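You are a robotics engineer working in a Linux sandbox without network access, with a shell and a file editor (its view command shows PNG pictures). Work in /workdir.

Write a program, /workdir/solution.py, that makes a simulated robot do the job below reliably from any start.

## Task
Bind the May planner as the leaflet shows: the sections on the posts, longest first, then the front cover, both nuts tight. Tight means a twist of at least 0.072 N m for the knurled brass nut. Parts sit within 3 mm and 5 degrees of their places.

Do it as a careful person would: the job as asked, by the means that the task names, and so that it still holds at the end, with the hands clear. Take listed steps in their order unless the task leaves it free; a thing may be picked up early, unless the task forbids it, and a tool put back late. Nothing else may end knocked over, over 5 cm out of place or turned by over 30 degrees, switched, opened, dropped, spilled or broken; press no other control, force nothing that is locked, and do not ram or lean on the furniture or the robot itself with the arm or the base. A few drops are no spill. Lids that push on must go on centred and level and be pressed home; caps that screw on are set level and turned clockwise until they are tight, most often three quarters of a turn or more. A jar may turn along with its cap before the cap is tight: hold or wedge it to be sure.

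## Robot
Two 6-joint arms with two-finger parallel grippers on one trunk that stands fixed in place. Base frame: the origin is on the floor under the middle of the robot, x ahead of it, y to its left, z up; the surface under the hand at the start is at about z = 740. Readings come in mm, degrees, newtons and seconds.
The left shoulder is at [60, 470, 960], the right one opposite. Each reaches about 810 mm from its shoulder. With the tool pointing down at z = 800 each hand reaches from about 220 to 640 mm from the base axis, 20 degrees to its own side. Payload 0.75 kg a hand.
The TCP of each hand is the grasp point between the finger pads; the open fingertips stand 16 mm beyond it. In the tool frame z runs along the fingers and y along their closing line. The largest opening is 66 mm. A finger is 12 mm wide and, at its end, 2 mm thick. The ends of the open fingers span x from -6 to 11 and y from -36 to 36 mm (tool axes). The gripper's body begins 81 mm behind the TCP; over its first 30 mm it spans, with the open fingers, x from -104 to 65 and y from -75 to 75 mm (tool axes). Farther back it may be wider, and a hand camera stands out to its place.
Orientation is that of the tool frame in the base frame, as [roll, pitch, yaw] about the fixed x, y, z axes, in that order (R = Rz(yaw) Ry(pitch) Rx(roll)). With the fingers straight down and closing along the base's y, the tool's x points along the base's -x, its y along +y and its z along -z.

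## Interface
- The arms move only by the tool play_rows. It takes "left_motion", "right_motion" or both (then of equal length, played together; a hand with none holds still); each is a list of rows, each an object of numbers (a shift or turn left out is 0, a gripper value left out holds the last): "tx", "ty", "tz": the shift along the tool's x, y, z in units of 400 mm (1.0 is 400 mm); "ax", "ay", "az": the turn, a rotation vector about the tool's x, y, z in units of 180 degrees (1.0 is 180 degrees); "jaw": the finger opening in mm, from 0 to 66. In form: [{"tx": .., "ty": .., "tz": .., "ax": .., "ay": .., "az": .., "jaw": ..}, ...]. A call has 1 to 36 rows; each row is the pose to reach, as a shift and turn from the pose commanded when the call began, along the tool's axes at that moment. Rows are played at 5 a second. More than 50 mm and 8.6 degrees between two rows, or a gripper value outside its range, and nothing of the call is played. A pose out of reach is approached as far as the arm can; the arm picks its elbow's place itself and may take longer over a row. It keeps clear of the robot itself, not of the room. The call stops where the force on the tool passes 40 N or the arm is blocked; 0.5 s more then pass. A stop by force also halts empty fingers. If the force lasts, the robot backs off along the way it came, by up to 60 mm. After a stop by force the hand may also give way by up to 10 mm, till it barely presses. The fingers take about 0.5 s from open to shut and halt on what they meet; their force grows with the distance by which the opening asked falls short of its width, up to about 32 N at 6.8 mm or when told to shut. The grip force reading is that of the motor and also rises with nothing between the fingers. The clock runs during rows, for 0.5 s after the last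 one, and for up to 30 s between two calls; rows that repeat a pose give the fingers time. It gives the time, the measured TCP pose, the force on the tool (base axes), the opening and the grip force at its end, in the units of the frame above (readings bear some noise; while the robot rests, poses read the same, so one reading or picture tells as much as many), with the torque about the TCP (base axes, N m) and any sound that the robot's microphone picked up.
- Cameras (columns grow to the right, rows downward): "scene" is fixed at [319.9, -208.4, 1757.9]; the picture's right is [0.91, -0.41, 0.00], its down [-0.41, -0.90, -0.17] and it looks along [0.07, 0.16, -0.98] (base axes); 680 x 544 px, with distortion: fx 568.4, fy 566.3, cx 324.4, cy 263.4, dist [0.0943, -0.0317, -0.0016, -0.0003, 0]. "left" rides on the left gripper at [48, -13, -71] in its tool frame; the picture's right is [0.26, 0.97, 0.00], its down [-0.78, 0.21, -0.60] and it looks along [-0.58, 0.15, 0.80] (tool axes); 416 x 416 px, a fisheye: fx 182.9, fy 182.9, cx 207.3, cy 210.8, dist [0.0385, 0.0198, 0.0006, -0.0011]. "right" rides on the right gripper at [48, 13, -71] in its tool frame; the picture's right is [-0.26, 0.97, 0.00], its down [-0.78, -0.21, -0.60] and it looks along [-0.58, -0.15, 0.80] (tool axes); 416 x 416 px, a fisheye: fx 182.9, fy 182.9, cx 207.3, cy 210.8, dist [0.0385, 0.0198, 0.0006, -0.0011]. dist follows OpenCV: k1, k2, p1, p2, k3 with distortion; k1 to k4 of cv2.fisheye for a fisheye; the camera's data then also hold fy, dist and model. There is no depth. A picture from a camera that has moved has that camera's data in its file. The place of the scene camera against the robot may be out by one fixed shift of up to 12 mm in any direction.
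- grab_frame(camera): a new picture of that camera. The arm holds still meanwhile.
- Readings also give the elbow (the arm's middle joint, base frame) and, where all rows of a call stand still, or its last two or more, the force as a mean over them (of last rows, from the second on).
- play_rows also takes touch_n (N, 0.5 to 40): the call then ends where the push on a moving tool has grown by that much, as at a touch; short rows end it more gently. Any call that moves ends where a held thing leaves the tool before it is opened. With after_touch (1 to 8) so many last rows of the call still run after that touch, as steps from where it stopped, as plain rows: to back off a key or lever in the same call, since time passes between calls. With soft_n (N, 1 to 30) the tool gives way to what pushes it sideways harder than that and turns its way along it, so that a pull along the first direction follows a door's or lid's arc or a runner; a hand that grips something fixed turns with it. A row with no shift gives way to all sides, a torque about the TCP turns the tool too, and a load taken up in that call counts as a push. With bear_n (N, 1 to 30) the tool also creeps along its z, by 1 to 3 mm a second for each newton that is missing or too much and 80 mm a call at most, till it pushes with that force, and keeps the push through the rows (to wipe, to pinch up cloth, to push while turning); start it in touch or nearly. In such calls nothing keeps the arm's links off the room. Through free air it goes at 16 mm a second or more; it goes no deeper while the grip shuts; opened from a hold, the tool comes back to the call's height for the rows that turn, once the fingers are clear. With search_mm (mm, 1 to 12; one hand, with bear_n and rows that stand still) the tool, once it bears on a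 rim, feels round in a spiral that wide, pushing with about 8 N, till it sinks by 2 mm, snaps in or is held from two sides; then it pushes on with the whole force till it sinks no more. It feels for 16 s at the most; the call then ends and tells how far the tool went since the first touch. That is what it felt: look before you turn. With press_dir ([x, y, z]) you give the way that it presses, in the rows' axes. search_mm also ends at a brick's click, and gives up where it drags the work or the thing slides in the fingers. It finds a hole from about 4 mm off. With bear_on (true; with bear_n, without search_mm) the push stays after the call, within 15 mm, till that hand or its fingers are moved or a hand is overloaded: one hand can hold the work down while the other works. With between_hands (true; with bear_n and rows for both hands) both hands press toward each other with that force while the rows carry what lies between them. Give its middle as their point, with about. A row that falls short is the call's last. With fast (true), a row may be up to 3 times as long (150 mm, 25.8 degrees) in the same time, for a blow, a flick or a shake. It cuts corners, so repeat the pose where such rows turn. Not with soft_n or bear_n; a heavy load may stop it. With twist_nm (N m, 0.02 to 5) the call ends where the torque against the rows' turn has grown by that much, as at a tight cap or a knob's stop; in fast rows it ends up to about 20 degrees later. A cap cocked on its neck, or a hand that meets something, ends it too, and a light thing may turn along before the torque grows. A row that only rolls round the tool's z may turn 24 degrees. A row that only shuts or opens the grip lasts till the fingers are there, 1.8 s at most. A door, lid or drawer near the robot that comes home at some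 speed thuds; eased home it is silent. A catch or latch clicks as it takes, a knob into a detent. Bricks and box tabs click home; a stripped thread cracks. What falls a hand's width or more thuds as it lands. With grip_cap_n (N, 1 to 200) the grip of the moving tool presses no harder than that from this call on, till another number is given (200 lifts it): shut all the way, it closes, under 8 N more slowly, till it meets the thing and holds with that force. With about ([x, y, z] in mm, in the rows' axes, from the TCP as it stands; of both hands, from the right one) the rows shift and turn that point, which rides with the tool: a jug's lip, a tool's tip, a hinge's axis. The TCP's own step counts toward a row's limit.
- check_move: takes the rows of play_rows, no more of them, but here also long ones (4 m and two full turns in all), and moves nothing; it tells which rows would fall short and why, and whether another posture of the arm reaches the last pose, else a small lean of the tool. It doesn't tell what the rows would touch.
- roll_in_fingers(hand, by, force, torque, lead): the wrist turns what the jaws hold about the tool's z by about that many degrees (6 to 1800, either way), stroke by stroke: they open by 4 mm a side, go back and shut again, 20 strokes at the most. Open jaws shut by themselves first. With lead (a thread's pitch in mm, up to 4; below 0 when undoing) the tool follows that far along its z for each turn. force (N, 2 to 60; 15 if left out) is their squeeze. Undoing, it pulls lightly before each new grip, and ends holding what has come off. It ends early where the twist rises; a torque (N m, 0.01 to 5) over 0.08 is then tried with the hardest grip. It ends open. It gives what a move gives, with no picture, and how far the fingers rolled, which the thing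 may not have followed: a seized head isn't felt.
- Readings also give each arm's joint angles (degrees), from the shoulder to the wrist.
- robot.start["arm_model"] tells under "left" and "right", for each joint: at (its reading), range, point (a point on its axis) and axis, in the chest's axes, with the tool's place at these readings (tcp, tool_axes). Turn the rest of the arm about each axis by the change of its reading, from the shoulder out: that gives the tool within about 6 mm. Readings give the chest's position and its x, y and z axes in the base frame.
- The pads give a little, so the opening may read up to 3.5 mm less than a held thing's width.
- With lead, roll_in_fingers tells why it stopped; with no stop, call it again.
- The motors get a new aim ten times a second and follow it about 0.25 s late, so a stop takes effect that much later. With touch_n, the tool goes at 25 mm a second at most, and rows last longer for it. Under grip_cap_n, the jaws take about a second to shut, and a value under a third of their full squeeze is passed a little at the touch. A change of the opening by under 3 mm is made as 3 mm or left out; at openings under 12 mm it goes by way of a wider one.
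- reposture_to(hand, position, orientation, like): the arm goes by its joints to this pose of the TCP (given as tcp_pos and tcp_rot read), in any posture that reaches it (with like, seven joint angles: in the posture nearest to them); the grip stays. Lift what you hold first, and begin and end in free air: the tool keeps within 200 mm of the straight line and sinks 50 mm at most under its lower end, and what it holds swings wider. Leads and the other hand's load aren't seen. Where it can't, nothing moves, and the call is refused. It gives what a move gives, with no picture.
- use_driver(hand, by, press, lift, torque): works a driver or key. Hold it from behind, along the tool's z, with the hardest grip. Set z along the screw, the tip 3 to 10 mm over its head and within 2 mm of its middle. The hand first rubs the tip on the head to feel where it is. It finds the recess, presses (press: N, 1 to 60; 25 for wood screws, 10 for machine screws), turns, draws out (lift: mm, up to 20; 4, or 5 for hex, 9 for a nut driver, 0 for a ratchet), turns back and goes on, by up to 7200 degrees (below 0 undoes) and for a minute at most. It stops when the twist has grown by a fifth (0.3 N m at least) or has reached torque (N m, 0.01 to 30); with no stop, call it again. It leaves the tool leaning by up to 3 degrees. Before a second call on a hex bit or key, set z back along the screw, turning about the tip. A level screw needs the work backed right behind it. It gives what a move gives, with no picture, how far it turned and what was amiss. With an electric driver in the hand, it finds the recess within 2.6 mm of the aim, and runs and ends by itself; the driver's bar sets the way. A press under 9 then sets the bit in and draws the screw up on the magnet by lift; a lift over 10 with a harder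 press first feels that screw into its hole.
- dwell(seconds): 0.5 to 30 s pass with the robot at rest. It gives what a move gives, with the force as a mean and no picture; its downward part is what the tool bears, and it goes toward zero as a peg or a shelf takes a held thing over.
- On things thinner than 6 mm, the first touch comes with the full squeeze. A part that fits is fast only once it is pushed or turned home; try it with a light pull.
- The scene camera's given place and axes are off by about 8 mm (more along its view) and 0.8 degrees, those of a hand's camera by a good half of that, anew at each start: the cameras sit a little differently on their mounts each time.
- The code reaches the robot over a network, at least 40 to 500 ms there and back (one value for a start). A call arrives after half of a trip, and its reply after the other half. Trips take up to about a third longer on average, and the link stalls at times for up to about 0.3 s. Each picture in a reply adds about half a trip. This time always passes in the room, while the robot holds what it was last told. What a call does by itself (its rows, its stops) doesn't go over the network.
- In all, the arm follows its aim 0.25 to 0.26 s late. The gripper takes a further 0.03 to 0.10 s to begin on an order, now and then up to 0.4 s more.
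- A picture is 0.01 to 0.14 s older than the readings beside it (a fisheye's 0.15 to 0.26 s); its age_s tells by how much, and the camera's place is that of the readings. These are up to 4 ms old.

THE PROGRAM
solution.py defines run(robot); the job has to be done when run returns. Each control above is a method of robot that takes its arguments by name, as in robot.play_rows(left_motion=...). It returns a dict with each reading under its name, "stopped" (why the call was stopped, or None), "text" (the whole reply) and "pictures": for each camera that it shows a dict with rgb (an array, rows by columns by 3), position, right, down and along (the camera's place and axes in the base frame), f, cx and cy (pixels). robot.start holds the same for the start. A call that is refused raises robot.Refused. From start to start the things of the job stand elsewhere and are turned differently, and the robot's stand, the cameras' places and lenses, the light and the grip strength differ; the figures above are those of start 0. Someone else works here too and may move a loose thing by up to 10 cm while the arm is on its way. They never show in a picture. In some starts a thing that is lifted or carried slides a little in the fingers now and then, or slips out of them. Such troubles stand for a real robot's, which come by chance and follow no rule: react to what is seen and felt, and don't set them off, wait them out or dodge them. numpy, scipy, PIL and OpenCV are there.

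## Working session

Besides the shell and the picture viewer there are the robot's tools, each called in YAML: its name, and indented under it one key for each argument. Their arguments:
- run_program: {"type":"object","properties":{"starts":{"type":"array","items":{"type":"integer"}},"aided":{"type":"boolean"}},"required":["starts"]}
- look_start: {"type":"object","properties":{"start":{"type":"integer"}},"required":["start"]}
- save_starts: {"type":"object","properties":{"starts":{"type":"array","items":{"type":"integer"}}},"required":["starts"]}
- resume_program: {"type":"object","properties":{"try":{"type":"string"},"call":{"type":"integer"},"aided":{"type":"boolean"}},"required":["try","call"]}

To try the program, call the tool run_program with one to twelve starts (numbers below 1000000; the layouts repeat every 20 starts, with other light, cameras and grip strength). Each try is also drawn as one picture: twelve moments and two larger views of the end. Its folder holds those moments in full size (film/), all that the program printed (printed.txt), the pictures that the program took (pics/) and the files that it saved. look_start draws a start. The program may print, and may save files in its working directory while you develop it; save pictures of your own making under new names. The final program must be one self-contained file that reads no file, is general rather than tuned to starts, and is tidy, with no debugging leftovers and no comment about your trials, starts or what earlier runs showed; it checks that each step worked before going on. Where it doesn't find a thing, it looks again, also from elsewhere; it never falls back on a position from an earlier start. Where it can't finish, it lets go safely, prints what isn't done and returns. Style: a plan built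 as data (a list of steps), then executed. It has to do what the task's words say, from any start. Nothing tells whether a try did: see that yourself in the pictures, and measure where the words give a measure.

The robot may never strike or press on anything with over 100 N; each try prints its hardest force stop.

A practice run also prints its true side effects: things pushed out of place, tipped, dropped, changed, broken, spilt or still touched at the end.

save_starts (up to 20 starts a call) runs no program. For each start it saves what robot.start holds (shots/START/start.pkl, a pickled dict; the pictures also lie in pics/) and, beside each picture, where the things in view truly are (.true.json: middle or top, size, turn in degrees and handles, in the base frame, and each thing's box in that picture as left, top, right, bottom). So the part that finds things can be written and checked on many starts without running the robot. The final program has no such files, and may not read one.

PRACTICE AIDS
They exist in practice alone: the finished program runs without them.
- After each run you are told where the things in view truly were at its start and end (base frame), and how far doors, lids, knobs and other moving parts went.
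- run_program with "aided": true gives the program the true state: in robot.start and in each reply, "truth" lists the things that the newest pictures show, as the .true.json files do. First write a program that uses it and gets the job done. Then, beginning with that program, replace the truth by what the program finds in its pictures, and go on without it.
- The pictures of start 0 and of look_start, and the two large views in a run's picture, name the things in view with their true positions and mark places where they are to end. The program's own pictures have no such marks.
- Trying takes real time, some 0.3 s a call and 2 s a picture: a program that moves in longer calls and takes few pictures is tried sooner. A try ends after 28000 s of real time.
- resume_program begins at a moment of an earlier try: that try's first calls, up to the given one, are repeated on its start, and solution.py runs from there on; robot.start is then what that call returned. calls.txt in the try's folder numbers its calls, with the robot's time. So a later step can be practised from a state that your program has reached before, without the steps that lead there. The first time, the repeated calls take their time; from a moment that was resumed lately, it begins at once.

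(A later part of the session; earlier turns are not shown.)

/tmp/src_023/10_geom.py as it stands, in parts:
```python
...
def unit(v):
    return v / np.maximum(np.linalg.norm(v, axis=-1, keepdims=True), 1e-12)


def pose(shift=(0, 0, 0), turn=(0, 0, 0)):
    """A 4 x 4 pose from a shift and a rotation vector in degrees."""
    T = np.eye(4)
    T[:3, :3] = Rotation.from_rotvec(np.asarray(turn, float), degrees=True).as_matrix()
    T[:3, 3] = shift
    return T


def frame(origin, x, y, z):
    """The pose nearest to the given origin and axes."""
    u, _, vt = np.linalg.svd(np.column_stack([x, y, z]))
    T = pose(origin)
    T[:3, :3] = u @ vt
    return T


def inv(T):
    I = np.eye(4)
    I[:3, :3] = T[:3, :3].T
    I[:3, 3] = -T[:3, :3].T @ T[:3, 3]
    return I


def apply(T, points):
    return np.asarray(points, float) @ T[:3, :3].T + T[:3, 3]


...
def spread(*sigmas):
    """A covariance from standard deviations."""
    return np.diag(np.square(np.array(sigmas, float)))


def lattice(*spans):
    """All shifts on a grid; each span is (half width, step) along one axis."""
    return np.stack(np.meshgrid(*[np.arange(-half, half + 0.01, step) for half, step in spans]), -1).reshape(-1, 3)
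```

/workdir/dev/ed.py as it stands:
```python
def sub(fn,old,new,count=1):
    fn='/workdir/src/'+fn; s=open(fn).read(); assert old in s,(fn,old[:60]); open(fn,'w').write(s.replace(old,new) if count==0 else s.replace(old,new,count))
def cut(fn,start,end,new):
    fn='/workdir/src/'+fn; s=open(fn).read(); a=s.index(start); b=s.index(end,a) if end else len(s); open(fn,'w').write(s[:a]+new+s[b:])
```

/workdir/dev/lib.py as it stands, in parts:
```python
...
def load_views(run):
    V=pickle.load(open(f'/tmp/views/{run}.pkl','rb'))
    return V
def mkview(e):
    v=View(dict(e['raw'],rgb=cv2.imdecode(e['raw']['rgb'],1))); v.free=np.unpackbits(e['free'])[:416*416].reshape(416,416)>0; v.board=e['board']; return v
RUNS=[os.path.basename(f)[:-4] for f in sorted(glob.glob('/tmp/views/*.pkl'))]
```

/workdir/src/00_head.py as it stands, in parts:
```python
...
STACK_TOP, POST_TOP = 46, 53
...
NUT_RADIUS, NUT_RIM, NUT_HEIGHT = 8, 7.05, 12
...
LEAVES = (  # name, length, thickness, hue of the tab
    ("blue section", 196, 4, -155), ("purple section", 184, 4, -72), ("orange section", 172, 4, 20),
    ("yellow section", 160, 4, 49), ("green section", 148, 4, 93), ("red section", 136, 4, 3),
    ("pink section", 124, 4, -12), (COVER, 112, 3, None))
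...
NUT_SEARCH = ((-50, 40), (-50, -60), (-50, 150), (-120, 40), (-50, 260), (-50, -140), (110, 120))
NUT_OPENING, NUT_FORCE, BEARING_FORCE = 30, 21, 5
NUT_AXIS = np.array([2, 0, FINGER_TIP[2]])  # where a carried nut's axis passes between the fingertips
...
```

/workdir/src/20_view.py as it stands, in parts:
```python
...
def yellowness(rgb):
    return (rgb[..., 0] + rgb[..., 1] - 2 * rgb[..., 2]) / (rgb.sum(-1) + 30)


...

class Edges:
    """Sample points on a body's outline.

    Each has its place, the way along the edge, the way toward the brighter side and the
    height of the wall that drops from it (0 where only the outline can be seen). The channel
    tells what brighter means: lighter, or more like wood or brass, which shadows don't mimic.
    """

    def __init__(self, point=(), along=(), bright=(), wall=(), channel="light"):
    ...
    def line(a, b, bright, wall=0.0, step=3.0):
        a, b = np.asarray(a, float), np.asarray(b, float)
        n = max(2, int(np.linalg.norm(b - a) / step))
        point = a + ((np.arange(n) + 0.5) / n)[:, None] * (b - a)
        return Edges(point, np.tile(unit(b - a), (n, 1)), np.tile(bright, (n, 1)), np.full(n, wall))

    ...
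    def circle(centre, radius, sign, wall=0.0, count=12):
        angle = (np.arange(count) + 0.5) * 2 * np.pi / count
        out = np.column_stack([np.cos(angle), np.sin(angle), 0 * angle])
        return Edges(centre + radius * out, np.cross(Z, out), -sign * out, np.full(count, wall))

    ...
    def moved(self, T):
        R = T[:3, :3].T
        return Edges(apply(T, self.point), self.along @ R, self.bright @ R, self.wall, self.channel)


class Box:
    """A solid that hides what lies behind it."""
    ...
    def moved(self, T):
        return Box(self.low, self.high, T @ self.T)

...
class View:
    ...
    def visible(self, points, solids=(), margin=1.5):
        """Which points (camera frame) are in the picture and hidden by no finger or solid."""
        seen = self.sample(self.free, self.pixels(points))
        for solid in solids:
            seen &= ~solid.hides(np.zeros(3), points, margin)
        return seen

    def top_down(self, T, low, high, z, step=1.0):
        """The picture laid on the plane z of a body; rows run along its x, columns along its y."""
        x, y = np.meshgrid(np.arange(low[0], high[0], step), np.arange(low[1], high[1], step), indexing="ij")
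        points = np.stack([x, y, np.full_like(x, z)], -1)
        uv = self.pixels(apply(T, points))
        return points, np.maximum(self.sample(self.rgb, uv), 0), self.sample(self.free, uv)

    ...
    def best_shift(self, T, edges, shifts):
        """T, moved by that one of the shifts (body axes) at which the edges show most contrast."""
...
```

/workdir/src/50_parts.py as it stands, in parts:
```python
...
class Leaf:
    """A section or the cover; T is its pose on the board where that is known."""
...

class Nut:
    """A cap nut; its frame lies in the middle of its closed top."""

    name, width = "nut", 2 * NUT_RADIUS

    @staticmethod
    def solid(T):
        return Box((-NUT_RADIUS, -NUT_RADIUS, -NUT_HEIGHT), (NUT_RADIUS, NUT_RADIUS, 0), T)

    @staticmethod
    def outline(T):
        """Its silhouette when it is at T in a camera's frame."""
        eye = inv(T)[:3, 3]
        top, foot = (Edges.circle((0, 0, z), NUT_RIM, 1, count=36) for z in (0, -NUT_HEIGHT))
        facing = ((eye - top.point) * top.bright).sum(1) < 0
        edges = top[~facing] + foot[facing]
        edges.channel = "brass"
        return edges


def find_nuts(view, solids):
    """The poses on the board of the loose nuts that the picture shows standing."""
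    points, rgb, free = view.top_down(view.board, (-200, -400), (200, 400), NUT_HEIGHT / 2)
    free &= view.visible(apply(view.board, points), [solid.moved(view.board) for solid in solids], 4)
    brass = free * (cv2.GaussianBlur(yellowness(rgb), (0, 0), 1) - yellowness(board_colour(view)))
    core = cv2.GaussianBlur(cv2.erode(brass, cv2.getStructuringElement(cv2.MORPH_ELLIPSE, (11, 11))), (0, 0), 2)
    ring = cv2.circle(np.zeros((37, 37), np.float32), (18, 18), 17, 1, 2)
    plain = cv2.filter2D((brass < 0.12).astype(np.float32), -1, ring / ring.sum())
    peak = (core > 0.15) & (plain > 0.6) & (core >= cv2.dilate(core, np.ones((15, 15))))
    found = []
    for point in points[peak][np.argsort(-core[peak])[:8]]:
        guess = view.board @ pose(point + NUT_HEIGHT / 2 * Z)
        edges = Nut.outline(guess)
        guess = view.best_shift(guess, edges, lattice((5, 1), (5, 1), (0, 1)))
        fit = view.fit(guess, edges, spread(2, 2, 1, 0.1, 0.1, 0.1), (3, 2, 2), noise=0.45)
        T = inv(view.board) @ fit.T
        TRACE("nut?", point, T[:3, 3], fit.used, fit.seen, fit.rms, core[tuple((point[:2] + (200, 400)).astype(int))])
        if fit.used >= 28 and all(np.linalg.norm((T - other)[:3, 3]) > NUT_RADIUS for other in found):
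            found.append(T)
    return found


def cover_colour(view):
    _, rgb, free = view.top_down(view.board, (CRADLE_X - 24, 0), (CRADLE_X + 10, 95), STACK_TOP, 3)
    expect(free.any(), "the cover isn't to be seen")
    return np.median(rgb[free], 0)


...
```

View /tmp/m.png

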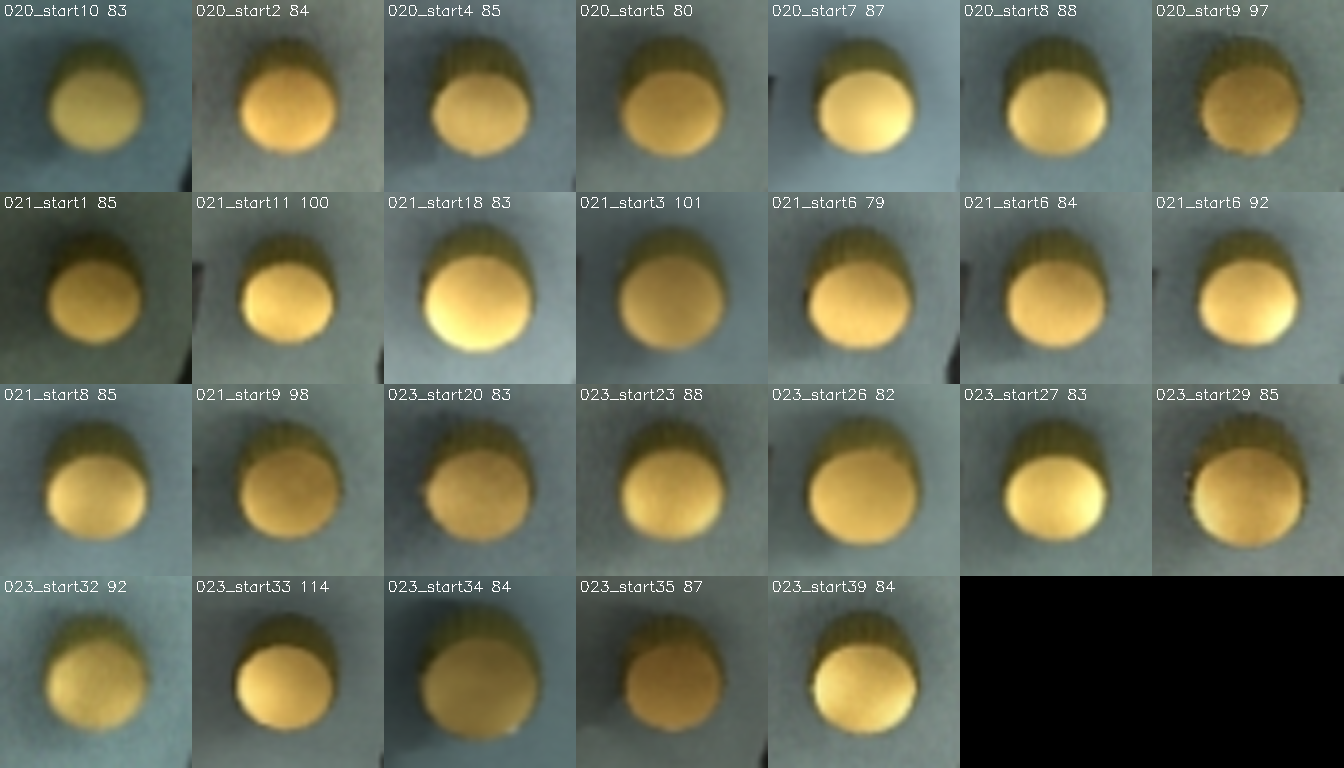

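```bash
cd /workdir && grep -h "bears" runs/*/dbg.txt | head; cat > /tmp/e.py <<'EOF'
exec(open('/workdir/dev/ed.py').read())
cut('50_parts.py','class Nut:','def cover_colour','''class Nut:
    """A cap nut; its frame lies in the middle of its closed top."""

    name, width = "nut", 2 * NUT_RADIUS
    standing, lying = pose(NUT_HEIGHT * Z), pose((NUT_HEIGHT / 2, 0, NUT_RIM), 90 * Y)  # from the place under it

    @staticmethod
    def solid(T):
        return Box((-NUT_RADIUS, -NUT_RADIUS, -NUT_HEIGHT), (NUT_RADIUS, NUT_RADIUS, 0), T)

    @staticmethod
    def outline(T):
        """Its silhouette when it is at T in a camera's frame."""
        eye, edges = inv(T)[:3, 3], Edges(channel="brass")
        for z, end_shows in ((0, eye[2] > 0), (-NUT_HEIGHT, eye[2] < -NUT_HEIGHT)):
            rim = Edges.circle((0, 0, z), NUT_RIM, 1, count=36)
            edges += rim[(((eye - rim.point) * rim.bright).sum(1) < 0) != end_shows]
        aside = max(NUT_RIM, np.hypot(*eye[:2]))
        for turn in np.degrees(np.arccos(NUT_RIM / aside)) * np.array([Z, -Z]):
            top = apply(pose(turn=turn), NUT_RIM * unit(eye * (1, 1, 0)))
            edges += Edges.line(top, top - NUT_HEIGHT * Z, Z, step=1.2 * np.linalg.norm(eye) / aside)
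        edges.bright = unit(-NUT_HEIGHT / 2 * Z - edges.point)
        return edges


def fit_nut(view, guess, doubt, stance=np.eye(4)):
    """Fit a nut's silhouette; guess is the pose, in the camera's frame, from which it has that stance."""
    edges, reach = Nut.outline(guess @ stance).moved(stance), 2 * np.sqrt(doubt[0, 0])
    start = view.best_shift(guess, edges, lattice((reach, reach / 6), (reach, reach / 6), (0, 1)))
    return view.fit(start, edges, doubt, (3, 2, 2), noise=0.45)


def sight_nut(view, place, doubt):
    """The fit of the place under a loose nut, and whether the nut stands; one that lies has its axis along x or y."""
    guess = view.board @ pose(place[:3, 3])
    fits = [fit_nut(view, guess, spread(doubt, doubt, 1.5, 0.1, 0.1, 0.1), Nut.standing)]
    fits += [fit_nut(view, guess @ pose(turn=yaw * Z), spread(doubt, doubt, 1.5, 0.1, 0.1, 8), Nut.lying)
             for yaw in range(0, 180, 15)]
    best = min(fits, key=lambda fit: fit.share * min(fit.rms, 1) + 1 - fit.share)
    TRACE("sight", view, fits, best)
    return best, best is fits[0]


def shows_bore(view, T):
    """Whether the end face at T (camera frame) has a hole in it."""
    points, rgb, _ = view.top_down(T, (-5, -5), (5.1, 5.1), 0, 0.5)
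    disc = np.linalg.norm(points, axis=-1) < 4.5
    (x, y, _), light = points[disc].T, rgb[disc].mean(-1)
    terms = np.column_stack([x ** 0, x, y, x * x, x * y, y * y])
    rough = np.std(light - terms @ np.linalg.lstsq(terms, light, rcond=None)[0]) / light.mean()
    TRACE("bore", rough)
    return rough > 0.05


def find_nuts(view, solids):
    """The places of the loose nuts that the picture shows on the board or the cover, the clearest first."""
    peaks, found = [], []
    for low, high, floor in NUT_GROUNDS:
        points, rgb, free = view.top_down(view.board, low, high, floor + NUT_HEIGHT / 2)
        free &= view.visible(apply(view.board, points), [solid.moved(view.board) for solid in solids], 3)
        brass = free * cv2.morphologyEx(cv2.GaussianBlur(yellowness(rgb), (0, 0), 1), cv2.MORPH_TOPHAT, disc(23))
        core = cv2.GaussianBlur(cv2.erode(brass, disc(9)), (0, 0), 2)
        peak = (core > 0.06) & (core >= cv2.dilate(core, disc(15)))
        peaks += zip(core[peak], points[peak] - NUT_HEIGHT / 2 * Z)
    for core, point in sorted(peaks, key=lambda peak: -peak[0])[:6]:
        fit, stands = sight_nut(view, pose(point), 2.5)
        place = pose((*(inv(view.board) @ fit.T)[:2, 3], point[2]))
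        TRACE("nut?", point, core, fit.used, fit.seen, fit.rms, stands)
        if fit.used >= 28 and fit.share > 0.78:
            found.append(place)
    return found


''')
sub('20_view.py','''class Edges:''','''def disc(size):
    return cv2.getStructuringElement(cv2.MORPH_ELLIPSE, (size, size))


class Edges:''')
sub('50_parts.py','''    disc = np.linalg.norm(points, axis=-1) < 4.5
    (x, y, _), light = points[disc].T, rgb[disc].mean(-1)
''','''    inner = np.linalg.norm(points, axis=-1) < 4.5
    (x, y, _), light = points[inner].T, rgb[inner].mean(-1)
''')
sub('00_head.py','NUT_OPENING,','NUT_GROUNDS = (((-190, -390), (190, 390), 0), ((22, -12), (79, 101), STACK_TOP))  # corners and height\nNUT_OPENING,')
EOF
python /tmp/e.py; cat > /tmp/n3.py <<'EOF'
exec(open('/workdir/dev/lib.py').read())
import time
OUT=[]
def TRACE(tag,*a):
    if tag in('nut?','bore'): OUT.append(a)
for run_ in RUNS:
    for e in load_views(run_):
        v=mkview(e); eye=inv(v.board)[:3,3]
        nf=[f for f in e['fits'] if f[0]=='nutfit']
        if not nf and abs(e['jaw']-30)<2 and eye[2]>185 and eye[0]<0 and len(e['stack'])==8:
            solids=[Leaf(n,L,t).solid(e['leaves'][n]) for n,L,t,_ in LEAVES]; OUT.clear(); t=time.time()
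            F=find_nuts(v,solids)
            print(run_,e['n'],'%.1fs'%(time.time()-t),' | '.join(f"{p.astype(int)} {c:.2f} {u}/{s} {r:.2f}{'S' if st else 'L'}{'*' if u>=28 and u>.78*s else ''}" for p,c,u,s,r,st in OUT[:4]), len(F))
EOF
python /tmp/n3.py | sed 's/  */ /g' | cut -c1-190
```

```text
[658/100] bears 0.26110935
[709/104] bears 0.28954947
[839/108] bears 0.25376987
[836/113] bears -0.19307968
[588/89] bears 0.32241964
[706/121] bears 0.25437993
020_start10 81 0.9s [-45 -21 0] 0.34 42/42 0.56S* | [-61 71 0] 0.34 32/42 0.38S | [ 19 -99 0] 0.23 30/50 0.37L | [-32 215 0] 0.17 28/54 0.29L 1
020_start10 87 0.9s [-61 71 0] 0.33 33/42 0.41S* | [66 86 46] 0.26 49/50 0.36S* | [ 19 -97 0] 0.23 30/50 0.33L | [ -31 -214 0] 0.17 25/54 0.17L 2
020_start2 82 0.9s [-60 -40 0] 0.32 41/54 0.45L | [-60 40 0] 0.31 33/40 0.37S* | [ 20 -102 0] 0.20 31/49 0.31L | [ -36 -214 0] 0.14 29/54 0.39L 1
020_start2 88 0.8s [-60 -41 0] 0.32 37/54 0.41L | [ 19 -98 0] 0.21 22/33 0.36S | [64 84 46] 0.20 51/54 0.47L* | [78 89 46] 0.19 52/52 0.44S* 2
020_start2 89 0.7s [-59 -39 0] 0.31 34/40 0.46S* | [-122 -215 0] 0.21 24/52 0.48L | [ -36 -215 0] 0.19 29/54 0.46L | [ -51 -295 0] 0.19 25/41 0.42L 1
020_start4 83 0.7s [-42 -49 0] 0.33 40/44 0.45S* | [-53 100 0] 0.28 30/44 0.37S | [ 19 -99 0] 0.21 30/48 0.38S | [ -33 -214 0] 0.17 24/41 0.29L 1
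020_start4 89 0.7s [63 85 46] 0.28 50/50 0.41S* | [-53 99 0] 0.28 36/52 0.30L | [78 89 46] 0.26 42/46 0.36L* | [ 19 -98 0] 0.23 33/52 0.32L 2
020_start4 90 0.8s [ -35 -294 0] 0.22 29/54 0.31L | [-117 -215 0] 0.21 25/54 0.25L | [ -54 -294 0] 0.21 19/46 0.19L | [ -32 -215 0] 0.20 25/54 0.29L 0
020_start4 91 0.8s [-53 100 0] 0.34 42/42 0.59S* | [ 19 -102 0] 0.20 35/46 0.38L | [-34 295 0] 0.19 29/52 0.36L | [-48 295 0] 0.18 25/50 0.43L 1
020_start5 78 0.8s [-45 -35 0] 0.34 37/42 0.40S* | [-60 40 0] 0.32 32/40 0.35S* | [ 18 -97 0] 0.22 34/52 0.34L | [ -31 -214 0] 0.16 21/37 0.17L 2
020_start7 85 0.8s [-60 -41 0] 0.33 41/54 0.44L | [-43 123 0] 0.23 46/46 0.36S* | [ 18 -97 0] 0.19 25/35 0.26L | [ -31 -214 0] 0.17 27/54 0.24L 1
020_start7 93 0.7s [78 88 46] 0.32 46/46 0.43L* | [-61 -39 0] 0.30 39/52 0.40L | [145 105 0] 0.20 23/46 0.30L | [19 99 0] 0.18 26/48 0.33S 1
020_start7 101 0.7s [75 89 46] 0.33 46/54 0.35L* | [-58 -46 0] 0.31 41/54 0.44L | [ 19 -98 0] 0.22 34/50 0.39L | [140 115 0] 0.20 23/46 0.35L 1
020_start7 109 0.7s [78 89 46] 0.33 49/52 0.40S* | [-53 -50 0] 0.31 33/54 0.33L | [ 19 -98 0] 0.22 32/51 0.39L | [140 116 0] 0.20 23/46 0.36L 1
020_start7 110 0.7s [-53 -50 0] 0.33 33/40 0.37S* | [-117 -214 0] 0.22 25/54 0.17L | [ -47 -294 0] 0.21 16/54 0.16L | [ -37 -294 0] 0.21 23/50 0.33L 1
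020_start8 86 0.7s [-60 40 0] 0.32 32/40 0.39S* | [-61 -40 0] 0.28 38/54 0.43L | [ 20 -100 0] 0.21 31/50 0.43S | [-32 214 0] 0.15 23/48 0.31L 1
020_start8 101 0.7s [188 12 0] 0.23 39/54 0.35L | [-114 -215 0] 0.21 24/47 0.15L | [ -38 -295 0] 0.20 16/48 0.10L | [ -50 -215 0] 0.20 22/50 0.37L 0
020_start8 102 0.8s [-35 295 0] 0.19 27/54 0.32L | [ 51 215 0] 0.16 20/40 0.27L | [119 215 0] 0.15 23/48 0.29L | [-125 295 0] 0.15 19/50 0.47L 0
020_start8 103 0.8s [189 79 0] 0.27 29/50 0.25L | [-116 214 0] 0.16 26/54 0.24L | [-53 214 0] 0.15 30/54 0.30L | [ -55 -213 0] 0.14 28/54 0.26L 0
020_start8 104 0.7s [189 -59 0] 0.22 39/48 0.44L* | [130 295 0] 0.13 32/54 0.47L | [-55 295 0] 0.13 26/54 0.29L | [22 19 46] 0.12 14/48 0.20L 1
020_start8 107 0.7s [189 13 0] 0.21 36/54 0.29L | [-113 -215 0] 0.20 23/54 0.12L | [ -30 -295 0] 0.20 28/54 0.33L | [ -50 -215 0] 0.20 26/54 0.36L 0
020_start8 108 0.8s [-35 295 0] 0.19 23/50 0.26L | [-48 295 0] 0.19 26/52 0.41L | [131 216 0] 0.15 20/46 0.37L | [-141 295 0] 0.15 25/54 0.27L 0
020_start8 109 0.7s [189 79 0] 0.28 32/46 0.39L | [-116 214 0] 0.16 24/48 0.23L | [ -51 -214 0] 0.14 29/54 0.25L | [ -37 -214 0] 0.14 29/54 0.28L 0
020_start8 110 0.8s [189 -58 0] 0.22 37/52 0.30L | [22 18 46] 0.15 16/50 0.33L | [127 295 0] 0.13 36/54 0.51L | [-52 295 0] 0.13 24/54 0.17L 0
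020_start8 113 0.8s [189 12 0] 0.26 32/50 0.37L | [-113 -215 0] 0.21 23/35 0.38L | [ -33 -295 0] 0.20 28/54 0.30L | [ -54 -215 0] 0.20 27/54 0.27L 0
020_start8 114 0.8s [-35 295 0] 0.19 23/50 0.26L | [-51 295 0] 0.18 30/54 0.31L | [-118 295 0] 0.15 23/54 0.25L | [129 215 0] 0.15 20/50 0.41L 0
020_start8 115 0.7s [189 79 0] 0.25 27/44 0.29L | [-116 214 0] 0.16 27/54 0.26L | [-134 214 0] 0.16 31/54 0.40L | [ -52 -214 0] 0.15 29/54 0.17L 0
020_start8 116 0.7s [189 -58 0] 0.20 35/52 0.23L | [22 16 46] 0.13 16/50 0.32L | [-49 295 0] 0.13 22/54 0.46L | [134 295 0] 0.12 29/54 0.49L 0
020_start9 93 0.8s [-60 -41 0] 0.34 33/42 0.37S* | [-61 63 0] 0.33 29/40 0.36S | [18 91 0] 0.17 29/44 0.29L | [-30 214 0] 0.15 23/50 0.27L 1
020_start9 94 0.8s [-60 -39 0] 0.32 31/40 0.31S | [ -47 -294 0] 0.20 12/50 0.09L | [-115 -214 0] 0.19 28/50 0.23L | [ -53 -214 0] 0.19 26/54 0.24L 0
020_start9 95 0.7s [-61 -39 0] 0.34 48/48 0.29S* | [-62 64 0] 0.34 41/54 0.42L | [ 18 -91 0] 0.20 35/50 0.27L | [-31 295 0] 0.18 26/54 0.29L 1
020_start9 101 0.8s [-60 -41 0] 0.34 35/42 0.38S* | [64 84 46] 0.26 44/48 0.38L* | [78 89 46] 0.26 44/48 0.38L* | [18 92 0] 0.17 34/42 0.27L* 4
021_start1 81 0.8s [-60 -40 0] 0.31 34/42 0.41S* | [ 19 -99 0] 0.20 21/38 0.35L | [-49 115 0] 0.19 41/54 0.48L | [-32 214 0] 0.14 25/54 0.30L 1
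021_start1 82 0.8s [-60 -39 0] 0.31 29/40 0.31S | [-116 -214 0] 0.20 22/54 0.14L | [ -36 -215 0] 0.19 26/54 0.35L | [ -31 -294 0] 0.18 26/54 0.22L 0
021_start1 83 0.8s [-61 -39 0] 0.32 43/48 0.41S* | [-50 117 0] 0.30 31/40 0.33S | [ 20 -104 0] 0.17 40/54 0.39L | [ 19 -89 0] 0.16 35/48 0.38L 1
021_start1 89 0.7s [64 85 46] 0.24 36/50 0.45L | [-49 116 0] 0.24 32/52 0.31L | [78 89 46] 0.21 46/52 0.51S* | [ 18 -98 0] 0.17 22/33 0.34S 1
021_start1 90 0.7s [-119 -214 0] 0.20 24/54 0.28L | [ -31 -294 0] 0.19 29/52 0.26L | [ -48 -294 0] 0.18 15/51 0.22L | [ -40 -215 0] 0.18 15/54 0.13L 1
021_start1 91 0.7s [-50 117 0] 0.30 41/54 0.46L | [ 18 -88 0] 0.18 32/48 0.37L | [ 19 -101 0] 0.17 39/48 0.34L* | [-35 295 0] 0.16 24/54 0.37L 1
021_start11 98 0.7s [-60 40 0] 0.31 35/40 0.40S* | [-44 -47 0] 0.28 35/44 0.41S* | [ 18 -99 0] 0.20 35/52 0.37L | [-137 214 0] 0.15 22/54 0.28L 2
021_start11 104 0.8s [-44 -47 0] 0.26 33/54 0.31L | [64 85 46] 0.25 50/50 0.30S* | [78 89 46] 0.22 52/52 0.30S* | [-139 214 0] 0.15 24/54 0.33L 2
021_start11 105 0.8s [-44 -46 0] 0.24 34/42 0.40S* | [-118 -214 0] 0.21 25/54 0.22L | [ -47 -294 0] 0.20 16/42 0.40L | [ -33 -294 0] 0.19 29/54 0.35L 1
021_start18 81 0.8s [-58 -41 0] 0.34 38/44 0.44S* | [-47 101 0] 0.25 27/42 0.41S | [-140 216 0] 0.17 24/50 0.20L | [-33 216 0] 0.15 26/54 0.23L 1
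021_start18 87 0.8s [-47 101 0] 0.27 30/44 0.38S | [65 86 46] 0.24 50/50 0.34S* | [78 90 46] 0.19 52/52 0.35S* | [-139 216 0] 0.17 25/50 0.33L 2
021_start18 88 0.8s [ -47 -213 0] 0.20 26/52 0.50L | [ -31 -294 0] 0.19 27/52 0.26L | [-49 99 0] 0.17 46/50 0.34L* | [ 31 -293 0] 0.14 30/51 0.21L 2
021_start18 89 0.8s [-48 100 0] 0.33 38/40 0.41S* | [ 18 -92 0] 0.19 30/48 0.36L | [-32 295 0] 0.18 25/50 0.24L | [-47 295 0] 0.18 22/52 0.40L 1
021_start3 99 0.7s [-46 -33 0] 0.34 43/54 0.49L* | [-59 66 0] 0.33 39/40 0.53S* | [19 91 0] 0.17 38/45 0.35L* | [-139 214 0] 0.16 24/50 0.28L 3
021_start3 105 0.7s [-46 -33 0] 0.34 42/54 0.46L | [65 85 46] 0.25 50/50 0.36S* | [78 88 46] 0.25 52/52 0.34S* | [-32 214 0] 0.16 27/48 0.34L 2
021_start3 106 0.7s [-45 -28 0] 0.33 33/42 0.40S* | [ -50 -214 0] 0.20 22/48 0.25S | [ -30 -214 0] 0.20 24/52 0.31L | [ -29 -294 0] 0.18 27/50 0.18L 1
021_start3 107 0.7s [-47 -31 0] 0.34 48/48 0.33S* | [ 20 -105 0] 0.20 48/54 0.42L* | [-32 295 0] 0.18 25/54 0.34L | [122 215 0] 0.16 21/50 0.26L 2
021_start6 77 0.7s [-59 -45 0] 0.33 40/42 0.44S* | [ 19 -101 0] 0.18 24/39 0.34L | [ -33 -219 0] 0.16 28/54 0.31L | [ 33 -219 0] 0.15 29/52 0.31L 1
021_start6 82 0.8s [-59 -45 0] 0.33 40/40 0.53S* | [ 20 -108 0] 0.16 24/36 0.33S | [ 114 -219 0] 0.16 34/54 0.44L | [ 30 -219 0] 0.15 23/48 0.20L 1
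021_start6 88 0.7s [66 82 46] 0.26 50/50 0.31S* | [78 86 46] 0.24 52/52 0.34S* | [-54 122 0] 0.17 39/52 0.33L | [ 114 -218 0] 0.16 29/39 0.34L 2
021_start6 89 0.7s [-117 -214 0] 0.21 23/54 0.16L | [-57 121 0] 0.20 50/50 0.40S* | [ -37 -214 0] 0.19 25/54 0.44L | [ -55 -214 0] 0.19 28/54 0.24L 1
021_start6 90 0.8s [-54 123 0] 0.32 40/40 0.26S* | [-30 294 0] 0.17 26/54 0.28L | [132 214 0] 0.15 24/48 0.34L | [-140 213 0] 0.15 24/54 0.19L 1
021_start8 83 0.8s [-60 40 0] 0.33 33/40 0.39S* | [-61 -40 0] 0.30 40/54 0.48L | [ 19 -98 0] 0.20 30/50 0.32L | [-138 214 0] 0.15 30/54 0.42L 1
021_start8 89 0.8s [-61 -40 0] 0.30 41/54 0.44L | [64 85 46] 0.25 52/52 0.45S* | [78 89 46] 0.25 52/52 0.44S* | [ 19 -99 0] 0.21 30/50 0.28L 2
021_start8 90 0.8s [-60 -39 0] 0.33 33/42 0.38S* | [-117 -214 0] 0.21 28/54 0.34L | [ -46 -294 0] 0.21 19/54 0.27L | [ -33 -294 0] 0.20 23/48 0.29L 1
021_start8 91 0.8s [-61 -39 0] 0.35 48/48 0.31S* | [-32 295 0] 0.19 31/54 0.38L | [ 18 -90 0] 0.18 33/48 0.41L | [-134 295 0] 0.15 22/50 0.31L 1
021_start9 94 0.9s [-60 -41 0] 0.34 36/42 0.25S* | [-61 63 0] 0.33 29/40 0.32S | [19 98 0] 0.19 34/52 0.20L | [-31 214 0] 0.15 29/54 0.37L 1
021_start9 95 0.7s [-59 -38 0] 0.33 31/40 0.40S | [-116 -214 0] 0.21 25/54 0.13L | [ -52 -294 0] 0.20 19/31 0.35L | [ -30 -294 0] 0.20 21/48 0.25L 0
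021_start9 96 0.8s [-60 -40 0] 0.35 48/48 0.25S* | [-61 63 0] 0.33 39/54 0.41L | [ 19 -102 0] 0.19 42/48 0.39L* | [ 19 -91 0] 0.19 32/50 0.42L 2
021_start9 102 0.8s [-61 63 0] 0.33 30/40 0.38S | [63 84 46] 0.26 50/50 0.37S* | [78 89 46] 0.25 43/46 0.34L* | [19 93 0] 0.17 32/52 0.30L 2
021_start9 103 0.8s [-115 -214 0] 0.21 25/53 0.16L | [ -47 -294 0] 0.21 15/50 0.26L | [ -30 -214 0] 0.20 28/54 0.30L | [ -46 -214 0] 0.20 15/48 0.37S 0
021_start9 104 0.7s [-61 63 0] 0.34 39/42 0.38S* | [ 19 -90 0] 0.19 33/50 0.43L | [ 19 -103 0] 0.19 49/54 0.41L* | [-32 295 0] 0.18 26/54 0.27L 2
021_start9 116 0.8s [-30 214 0] 0.15 23/48 0.24L | [-139 214 0] 0.14 24/54 0.27L | [-117 214 0] 0.13 26/54 0.19L | [ 30 -214 0] 0.13 29/54 0.29L 0
021_start9 117 0.8s [124 -33 0] 0.24 31/48 0.33L | [ -31 -294 0] 0.21 27/54 0.27L | [ -47 -294 0] 0.21 17/52 0.34L | [-115 -214 0] 0.21 25/53 0.22L 0
021_start9 118 0.7s [-31 295 0] 0.18 28/52 0.41L | [-54 294 0] 0.17 25/54 0.17L | [135 215 0] 0.17 26/50 0.30L | [-37 215 0] 0.14 19/52 0.36L 0
021_start9 119 0.7s [-121 214 0] 0.15 26/50 0.41L | [158 38 0] 0.15 26/36 0.40S | [ 26 -215 0] 0.14 24/48 0.34L | [ -54 -213 0] 0.13 30/54 0.36L 0
021_start9 120 0.7s [126 -95 0] 0.29 30/44 0.26L | [132 295 0] 0.13 23/48 0.30L | [-28 295 0] 0.13 24/54 0.15L | [-37 295 0] 0.13 20/54 0.42L 0
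021_start9 124 0.7s [-30 214 0] 0.14 24/50 0.29L | [ -28 -213 0] 0.14 26/36 0.23L | [-115 214 0] 0.13 29/54 0.29L | [-140 214 0] 0.13 22/48 0.25L 0
021_start9 125 0.7s [124 -33 0] 0.24 35/52 0.40L | [-115 -214 0] 0.20 25/53 0.16L | [ -44 -294 0] 0.20 13/51 0.12L | [ -32 -294 0] 0.20 25/54 0.14L 0
021_start9 126 0.7s [-31 295 0] 0.18 27/54 0.26L | [-50 295 0] 0.17 24/50 0.31L | [135 215 0] 0.17 25/50 0.28L | [ 56 215 0] 0.15 18/46 0.24L 0
021_start9 127 0.8s [-115 214 0] 0.15 24/48 0.22L | [-127 214 0] 0.14 25/52 0.49L | [161 37 0] 0.14 24/31 0.37L | [ -48 -213 0] 0.14 28/52 0.37L 0
021_start9 128 0.8s [126 -95 0] 0.29 45/52 0.37L* | [136 295 0] 0.13 24/48 0.35L | [-30 295 0] 0.13 25/54 0.20L | [-39 295 0] 0.13 17/54 0.19L 1
021_start9 132 0.8s [-30 214 0] 0.15 27/50 0.37L | [-141 214 0] 0.14 26/54 0.35L | [-55 292 0] 0.13 30/54 0.33L | [-30 292 0] 0.13 24/46 0.30L 0
021_start9 133 0.8s [125 -33 0] 0.26 29/48 0.36L | [-116 -214 0] 0.21 26/54 0.22L | [ -49 -294 0] 0.20 21/54 0.51L | [ -30 -294 0] 0.20 24/48 0.30L 0
021_start9 134 0.8s [-31 295 0] 0.18 26/54 0.38L | [-45 294 0] 0.17 19/54 0.24L | [129 215 0] 0.16 24/50 0.29L | [-138 215 0] 0.14 23/54 0.35L 0
021_start9 135 0.8s [-116 214 0] 0.15 23/50 0.18L | [156 38 0] 0.14 26/39 0.43L | [ -55 -213 0] 0.14 28/54 0.33L | [ -33 -213 0] 0.14 24/48 0.25L 0
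021_start9 136 0.8s [126 -95 0] 0.29 34/46 0.34L | [137 295 0] 0.14 33/54 0.40L | [125 295 0] 0.14 43/54 0.45L* | [-33 295 0] 0.13 23/51 0.25L 1
021_start9 140 0.7s [-34 214 0] 0.15 29/54 0.37L | [-53 214 0] 0.15 26/54 0.16L | [-138 214 0] 0.15 26/54 0.30L | [-117 214 0] 0.15 28/54 0.36L 0
021_start9 141 0.7s [125 -33 0] 0.23 29/48 0.35L | [-115 -214 0] 0.21 31/54 0.34L | [ -34 -294 0] 0.20 26/54 0.23L | [ -35 -214 0] 0.20 30/54 0.37L 0
021_start9 142 0.7s [-39 295 0] 0.18 27/50 0.50L | [-30 295 0] 0.18 27/54 0.38L | [-53 294 0] 0.17 28/54 0.23L | [137 215 0] 0.17 24/50 0.25L 0
021_start9 143 0.7s [160 37 0] 0.17 22/32 0.33L | [-123 214 0] 0.15 25/54 0.38L | [ -54 -213 0] 0.14 27/52 0.28L | [ -32 -213 0] 0.13 28/52 0.33L 0
021_start9 144 0.7s [126 -95 0] 0.29 31/44 0.31L | [-45 295 0] 0.13 16/54 0.36L | [120 295 0] 0.13 42/54 0.54L | [135 295 0] 0.13 23/48 0.29L 0
023_start20 81 0.7s [-60 -40 0] 0.35 44/44 0.38S* | [-60 40 0] 0.32 40/40 0.36S* | [-34 214 0] 0.16 27/54 0.33L | [-140 214 0] 0.15 25/52 0.17L 2
023_start20 87 0.7s [-60 -41 0] 0.35 41/44 0.45S* | [64 85 46] 0.26 50/50 0.35S* | [78 89 46] 0.24 52/52 0.35S* | [-33 214 0] 0.16 22/50 0.27L 3
023_start23 86 0.7s [-59 68 0] 0.31 31/40 0.39S | [-47 -31 0] 0.31 32/44 0.37S | [ 19 -99 0] 0.22 28/46 0.33S | [18 92 0] 0.16 35/47 0.32L 0
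023_start23 92 0.7s [-47 -31 0] 0.30 40/54 0.48L | [64 85 46] 0.22 50/50 0.49S* | [78 89 46] 0.22 52/52 0.44S* | [ 19 -99 0] 0.21 30/43 0.34L 2
023_start23 93 0.8s [-46 -30 0] 0.30 31/42 0.34S | [-115 -214 0] 0.21 24/45 0.22L | [ -54 -214 0] 0.19 28/54 0.20L | [ -31 -214 0] 0.19 25/52 0.33L 0
023_start23 94 0.6s [-47 -30 0] 0.33 48/48 0.44S* | [ 20 -104 0] 0.19 42/54 0.41L | [-53 295 0] 0.17 26/54 0.28L | [-32 296 0] 0.17 28/54 0.31L 1
023_start26 79 0.6s [-58 -40 0] 0.35 39/42 0.40S* | [ 20 -96 0] 0.19 28/41 0.24L | [-141 216 0] 0.13 26/54 0.23L | [-55 294 0] 0.13 25/54 0.23L 1
023_start26 80 0.7s [-59 -37 0] 0.33 33/40 0.40S* | [ -51 -213 0] 0.20 29/54 0.26L | [ -31 -213 0] 0.20 28/54 0.30L | [-57 123 0] 0.19 44/48 0.26L* 2
023_start26 90 0.7s [65 86 46] 0.26 46/54 0.40L* | [78 90 46] 0.23 43/46 0.44L* | [ 20 -97 0] 0.21 39/54 0.36L | [-141 216 0] 0.13 28/50 0.40L 2
023_start26 91 0.7s [-57 122 0] 0.20 42/48 0.27L* | [ -49 -214 0] 0.20 24/50 0.42L | [ -32 -214 0] 0.19 27/54 0.24L | [ -28 -293 0] 0.16 26/38 0.18L 1
023_start26 92 0.7s [-54 124 0] 0.32 40/40 0.30S* | [-32 295 0] 0.16 28/54 0.31L | [ 20 -90 0] 0.14 35/48 0.33L | [120 216 0] 0.14 25/48 0.32L 1
023_start27 81 0.7s [-59 -41 0] 0.33 38/44 0.33S* | [-44 124 0] 0.26 42/52 0.39L* | [ 19 -98 0] 0.21 28/50 0.27S | [-119 214 0] 0.16 23/52 0.15L 2
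023_start27 87 0.7s [-59 -41 0] 0.34 39/54 0.45L | [64 85 46] 0.26 53/54 0.47L* | [78 89 46] 0.24 47/52 0.38L* | [ 19 -97 0] 0.22 29/50 0.28L 2
023_start27 88 0.8s [-59 -40 0] 0.33 36/40 0.47S* | [-115 -215 0] 0.21 22/43 0.28L | [ -36 -215 0] 0.20 29/54 0.37L | [ -35 -294 0] 0.19 28/54 0.24L 1
023_start32 89 0.8s [-60 -40 0] 0.32 43/54 0.47L* | [-51 117 0] 0.24 29/44 0.27S | [ 19 -100 0] 0.21 30/50 0.39L | [-137 215 0] 0.16 27/54 0.29L 1
023_start32 90 0.8s [-60 -38 0] 0.32 34/40 0.43S* | [-116 -214 0] 0.21 23/47 0.25L | [ -46 -214 0] 0.20 21/52 0.43L | [ -34 -214 0] 0.19 24/52 0.33L 2
023_start32 96 0.8s [-60 -40 0] 0.33 39/54 0.43L | [65 86 46] 0.24 46/52 0.45L* | [ 18 -96 0] 0.22 25/39 0.24L | [-135 215 0] 0.15 24/52 0.43L 1
023_start32 97 0.7s [-60 -38 0] 0.32 40/40 0.46S* | [-116 -214 0] 0.20 23/51 0.19L | [ -55 -214 0] 0.19 29/54 0.28L | [ -48 -294 0] 0.19 19/52 0.23L 1
023_start33 112 0.8s [-60 -41 0] 0.34 41/44 0.37S* | [-64 30 0] 0.32 40/40 0.32S* | [ 19 -100 0] 0.19 28/52 0.32L | [-30 214 0] 0.16 26/54 0.21L 2
023_start33 122 0.7s [-60 -41 0] 0.33 42/44 0.31S* | [63 84 46] 0.25 39/39 0.39L* | [78 88 46] 0.23 41/41 0.35S* | [ 18 -98 0] 0.20 30/50 0.31L 3
023_start33 129 0.8s [-58 -40 0] 0.33 42/54 0.44L | [ 18 -97 0] 0.19 29/50 0.33L | [ 44 215 0] 0.17 23/48 0.48L | [-31 214 0] 0.16 27/54 0.31L 0
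023_start33 130 0.8s [-57 -39 0] 0.32 30/40 0.32S | [-115 -214 0] 0.21 24/51 0.08L | [ -34 -294 0] 0.20 29/54 0.31L | [ -42 -214 0] 0.19 16/54 0.23L 0
023_start33 131 0.8s [-58 -39 0] 0.34 50/50 0.27S* | [-32 295 0] 0.18 26/54 0.32L | [ 18 -90 0] 0.15 34/50 0.32L | [ 30 295 0] 0.15 29/54 0.29L 1
023_start34 82 0.8s [-56 -29 0] 0.35 42/42 0.31S* | [-59 41 0] 0.33 40/40 0.26S* | [ 19 -96 0] 0.20 37/52 0.34L | [-32 215 0] 0.16 24/50 0.25L 3
023_start35 85 0.7s [-60 -41 0] 0.34 42/44 0.41S* | [-46 69 0] 0.33 44/54 0.50L* | [-30 214 0] 0.14 26/54 0.32L | [-140 213 0] 0.13 24/50 0.35L 2
023_start35 91 0.7s [-46 69 0] 0.33 30/42 0.33S | [78 88 46] 0.26 52/52 0.45S* | [64 84 46] 0.25 50/50 0.45S* | [-31 214 0] 0.14 28/52 0.37L 2
023_start35 92 0.7s [-115 -214 0] 0.21 25/54 0.12L | [ -46 -214 0] 0.20 14/54 0.12L | [ -31 -214 0] 0.19 22/52 0.25L | [ -33 -294 0] 0.18 25/54 0.26L 0
023_start35 93 0.8s [-46 69 0] 0.34 39/44 0.33S* | [ 19 -102 0] 0.19 39/48 0.43L* | [-33 295 0] 0.17 25/54 0.21L | [120 215 0] 0.15 25/48 0.40L 2
023_start35 99 0.8s [64 85 46] 0.25 48/50 0.42S* | [78 89 46] 0.25 50/52 0.42S* | [ 18 -97 0] 0.22 22/38 0.21L | [-42 85 0] 0.19 40/44 0.41S* 3
023_start35 104 0.8s [64 85 46] 0.25 50/50 0.31S* | [78 89 46] 0.24 52/52 0.30S* | [ 19 -100 0] 0.22 18/37 0.16L | [-43 83 0] 0.21 43/54 0.45L* 3
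023_start35 105 0.9s [-116 -213 0] 0.21 24/54 0.17L | [-42 84 0] 0.21 48/50 0.36L* | [ -42 -213 0] 0.19 18/54 0.32L | [ -30 -213 0] 0.19 23/52 0.26L 1
023_start35 110 0.8s [63 85 46] 0.25 50/50 0.38S* | [78 89 46] 0.25 52/52 0.39S* | [-42 82 0] 0.20 28/44 0.43S | [ 17 -98 0] 0.19 19/28 0.37S 2
023_start35 111 0.8s [-42 82 0] 0.23 49/50 0.50L* | [-116 -213 0] 0.20 25/54 0.12L | [ -48 -213 0] 0.19 23/52 0.43L | [ -30 -213 0] 0.19 24/52 0.31L 1
023_start35 116 0.7s [63 85 46] 0.26 50/50 0.36S* | [78 89 46] 0.25 51/52 0.34S* | [ 19 -101 0] 0.22 22/33 0.35S | [-42 80 0] 0.18 36/54 0.41L 2
023_start35 117 0.8s [-42 81 0] 0.24 50/50 0.39L* | [-116 -213 0] 0.21 25/54 0.18L | [ -43 -213 0] 0.20 16/54 0.25L | [ -30 -213 0] 0.20 23/52 0.31L 1
023_start35 122 0.7s [64 85 46] 0.25 47/50 0.39S* | [78 89 46] 0.24 49/52 0.40S* | [ 19 -99 0] 0.23 30/44 0.41L | [-42 79 0] 0.21 42/54 0.44L 2
023_start35 123 0.7s [-42 79 0] 0.22 50/50 0.32L* | [-117 -213 0] 0.21 25/54 0.20L | [ -31 -213 0] 0.19 27/54 0.28L | [ -51 -213 0] 0.19 26/54 0.23L 1
023_start35 124 0.7s [-41 78 0] 0.25 42/54 0.45L | [ 19 -102 0] 0.19 35/46 0.38L | [ 18 -92 0] 0.19 37/48 0.39L | [-31 295 0] 0.17 26/54 0.26L 0
023_start35 125 0.7s [64 85 46] 0.29 33/46 0.33L | [-42 79 0] 0.22 36/54 0.42L | [-116 214 0] 0.15 25/54 0.28L | [19 98 0] 0.13 29/48 0.43L 0
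023_start35 126 0.7s [-38 71 0] 0.27 48/50 0.38L* | [129 294 0] 0.14 26/50 0.28L | [-27 294 0] 0.13 21/54 0.19L | [-53 294 0] 0.13 24/54 0.19L 1
023_start39 81 0.8s [-61 -47 0] 0.33 37/54 0.48L | [-41 44 0] 0.26 28/42 0.45S | [-115 210 0] 0.16 25/54 0.16L | [-137 210 0] 0.15 25/54 0.31L 0
023_start39 82 0.6s [-61 -44 0] 0.31 30/40 0.32S | [-42 45 0] 0.24 45/46 0.38S* | [-114 -216 0] 0.20 25/44 0.26L | [ -34 -295 0] 0.20 26/54 0.21L 1
023_start39 88 0.6s [-61 -47 0] 0.33 40/44 0.37S* | [63 77 46] 0.27 44/48 0.43L* | [78 82 46] 0.25 42/46 0.39L* | [ 17 -101 0] 0.20 24/35 0.20L 3
```

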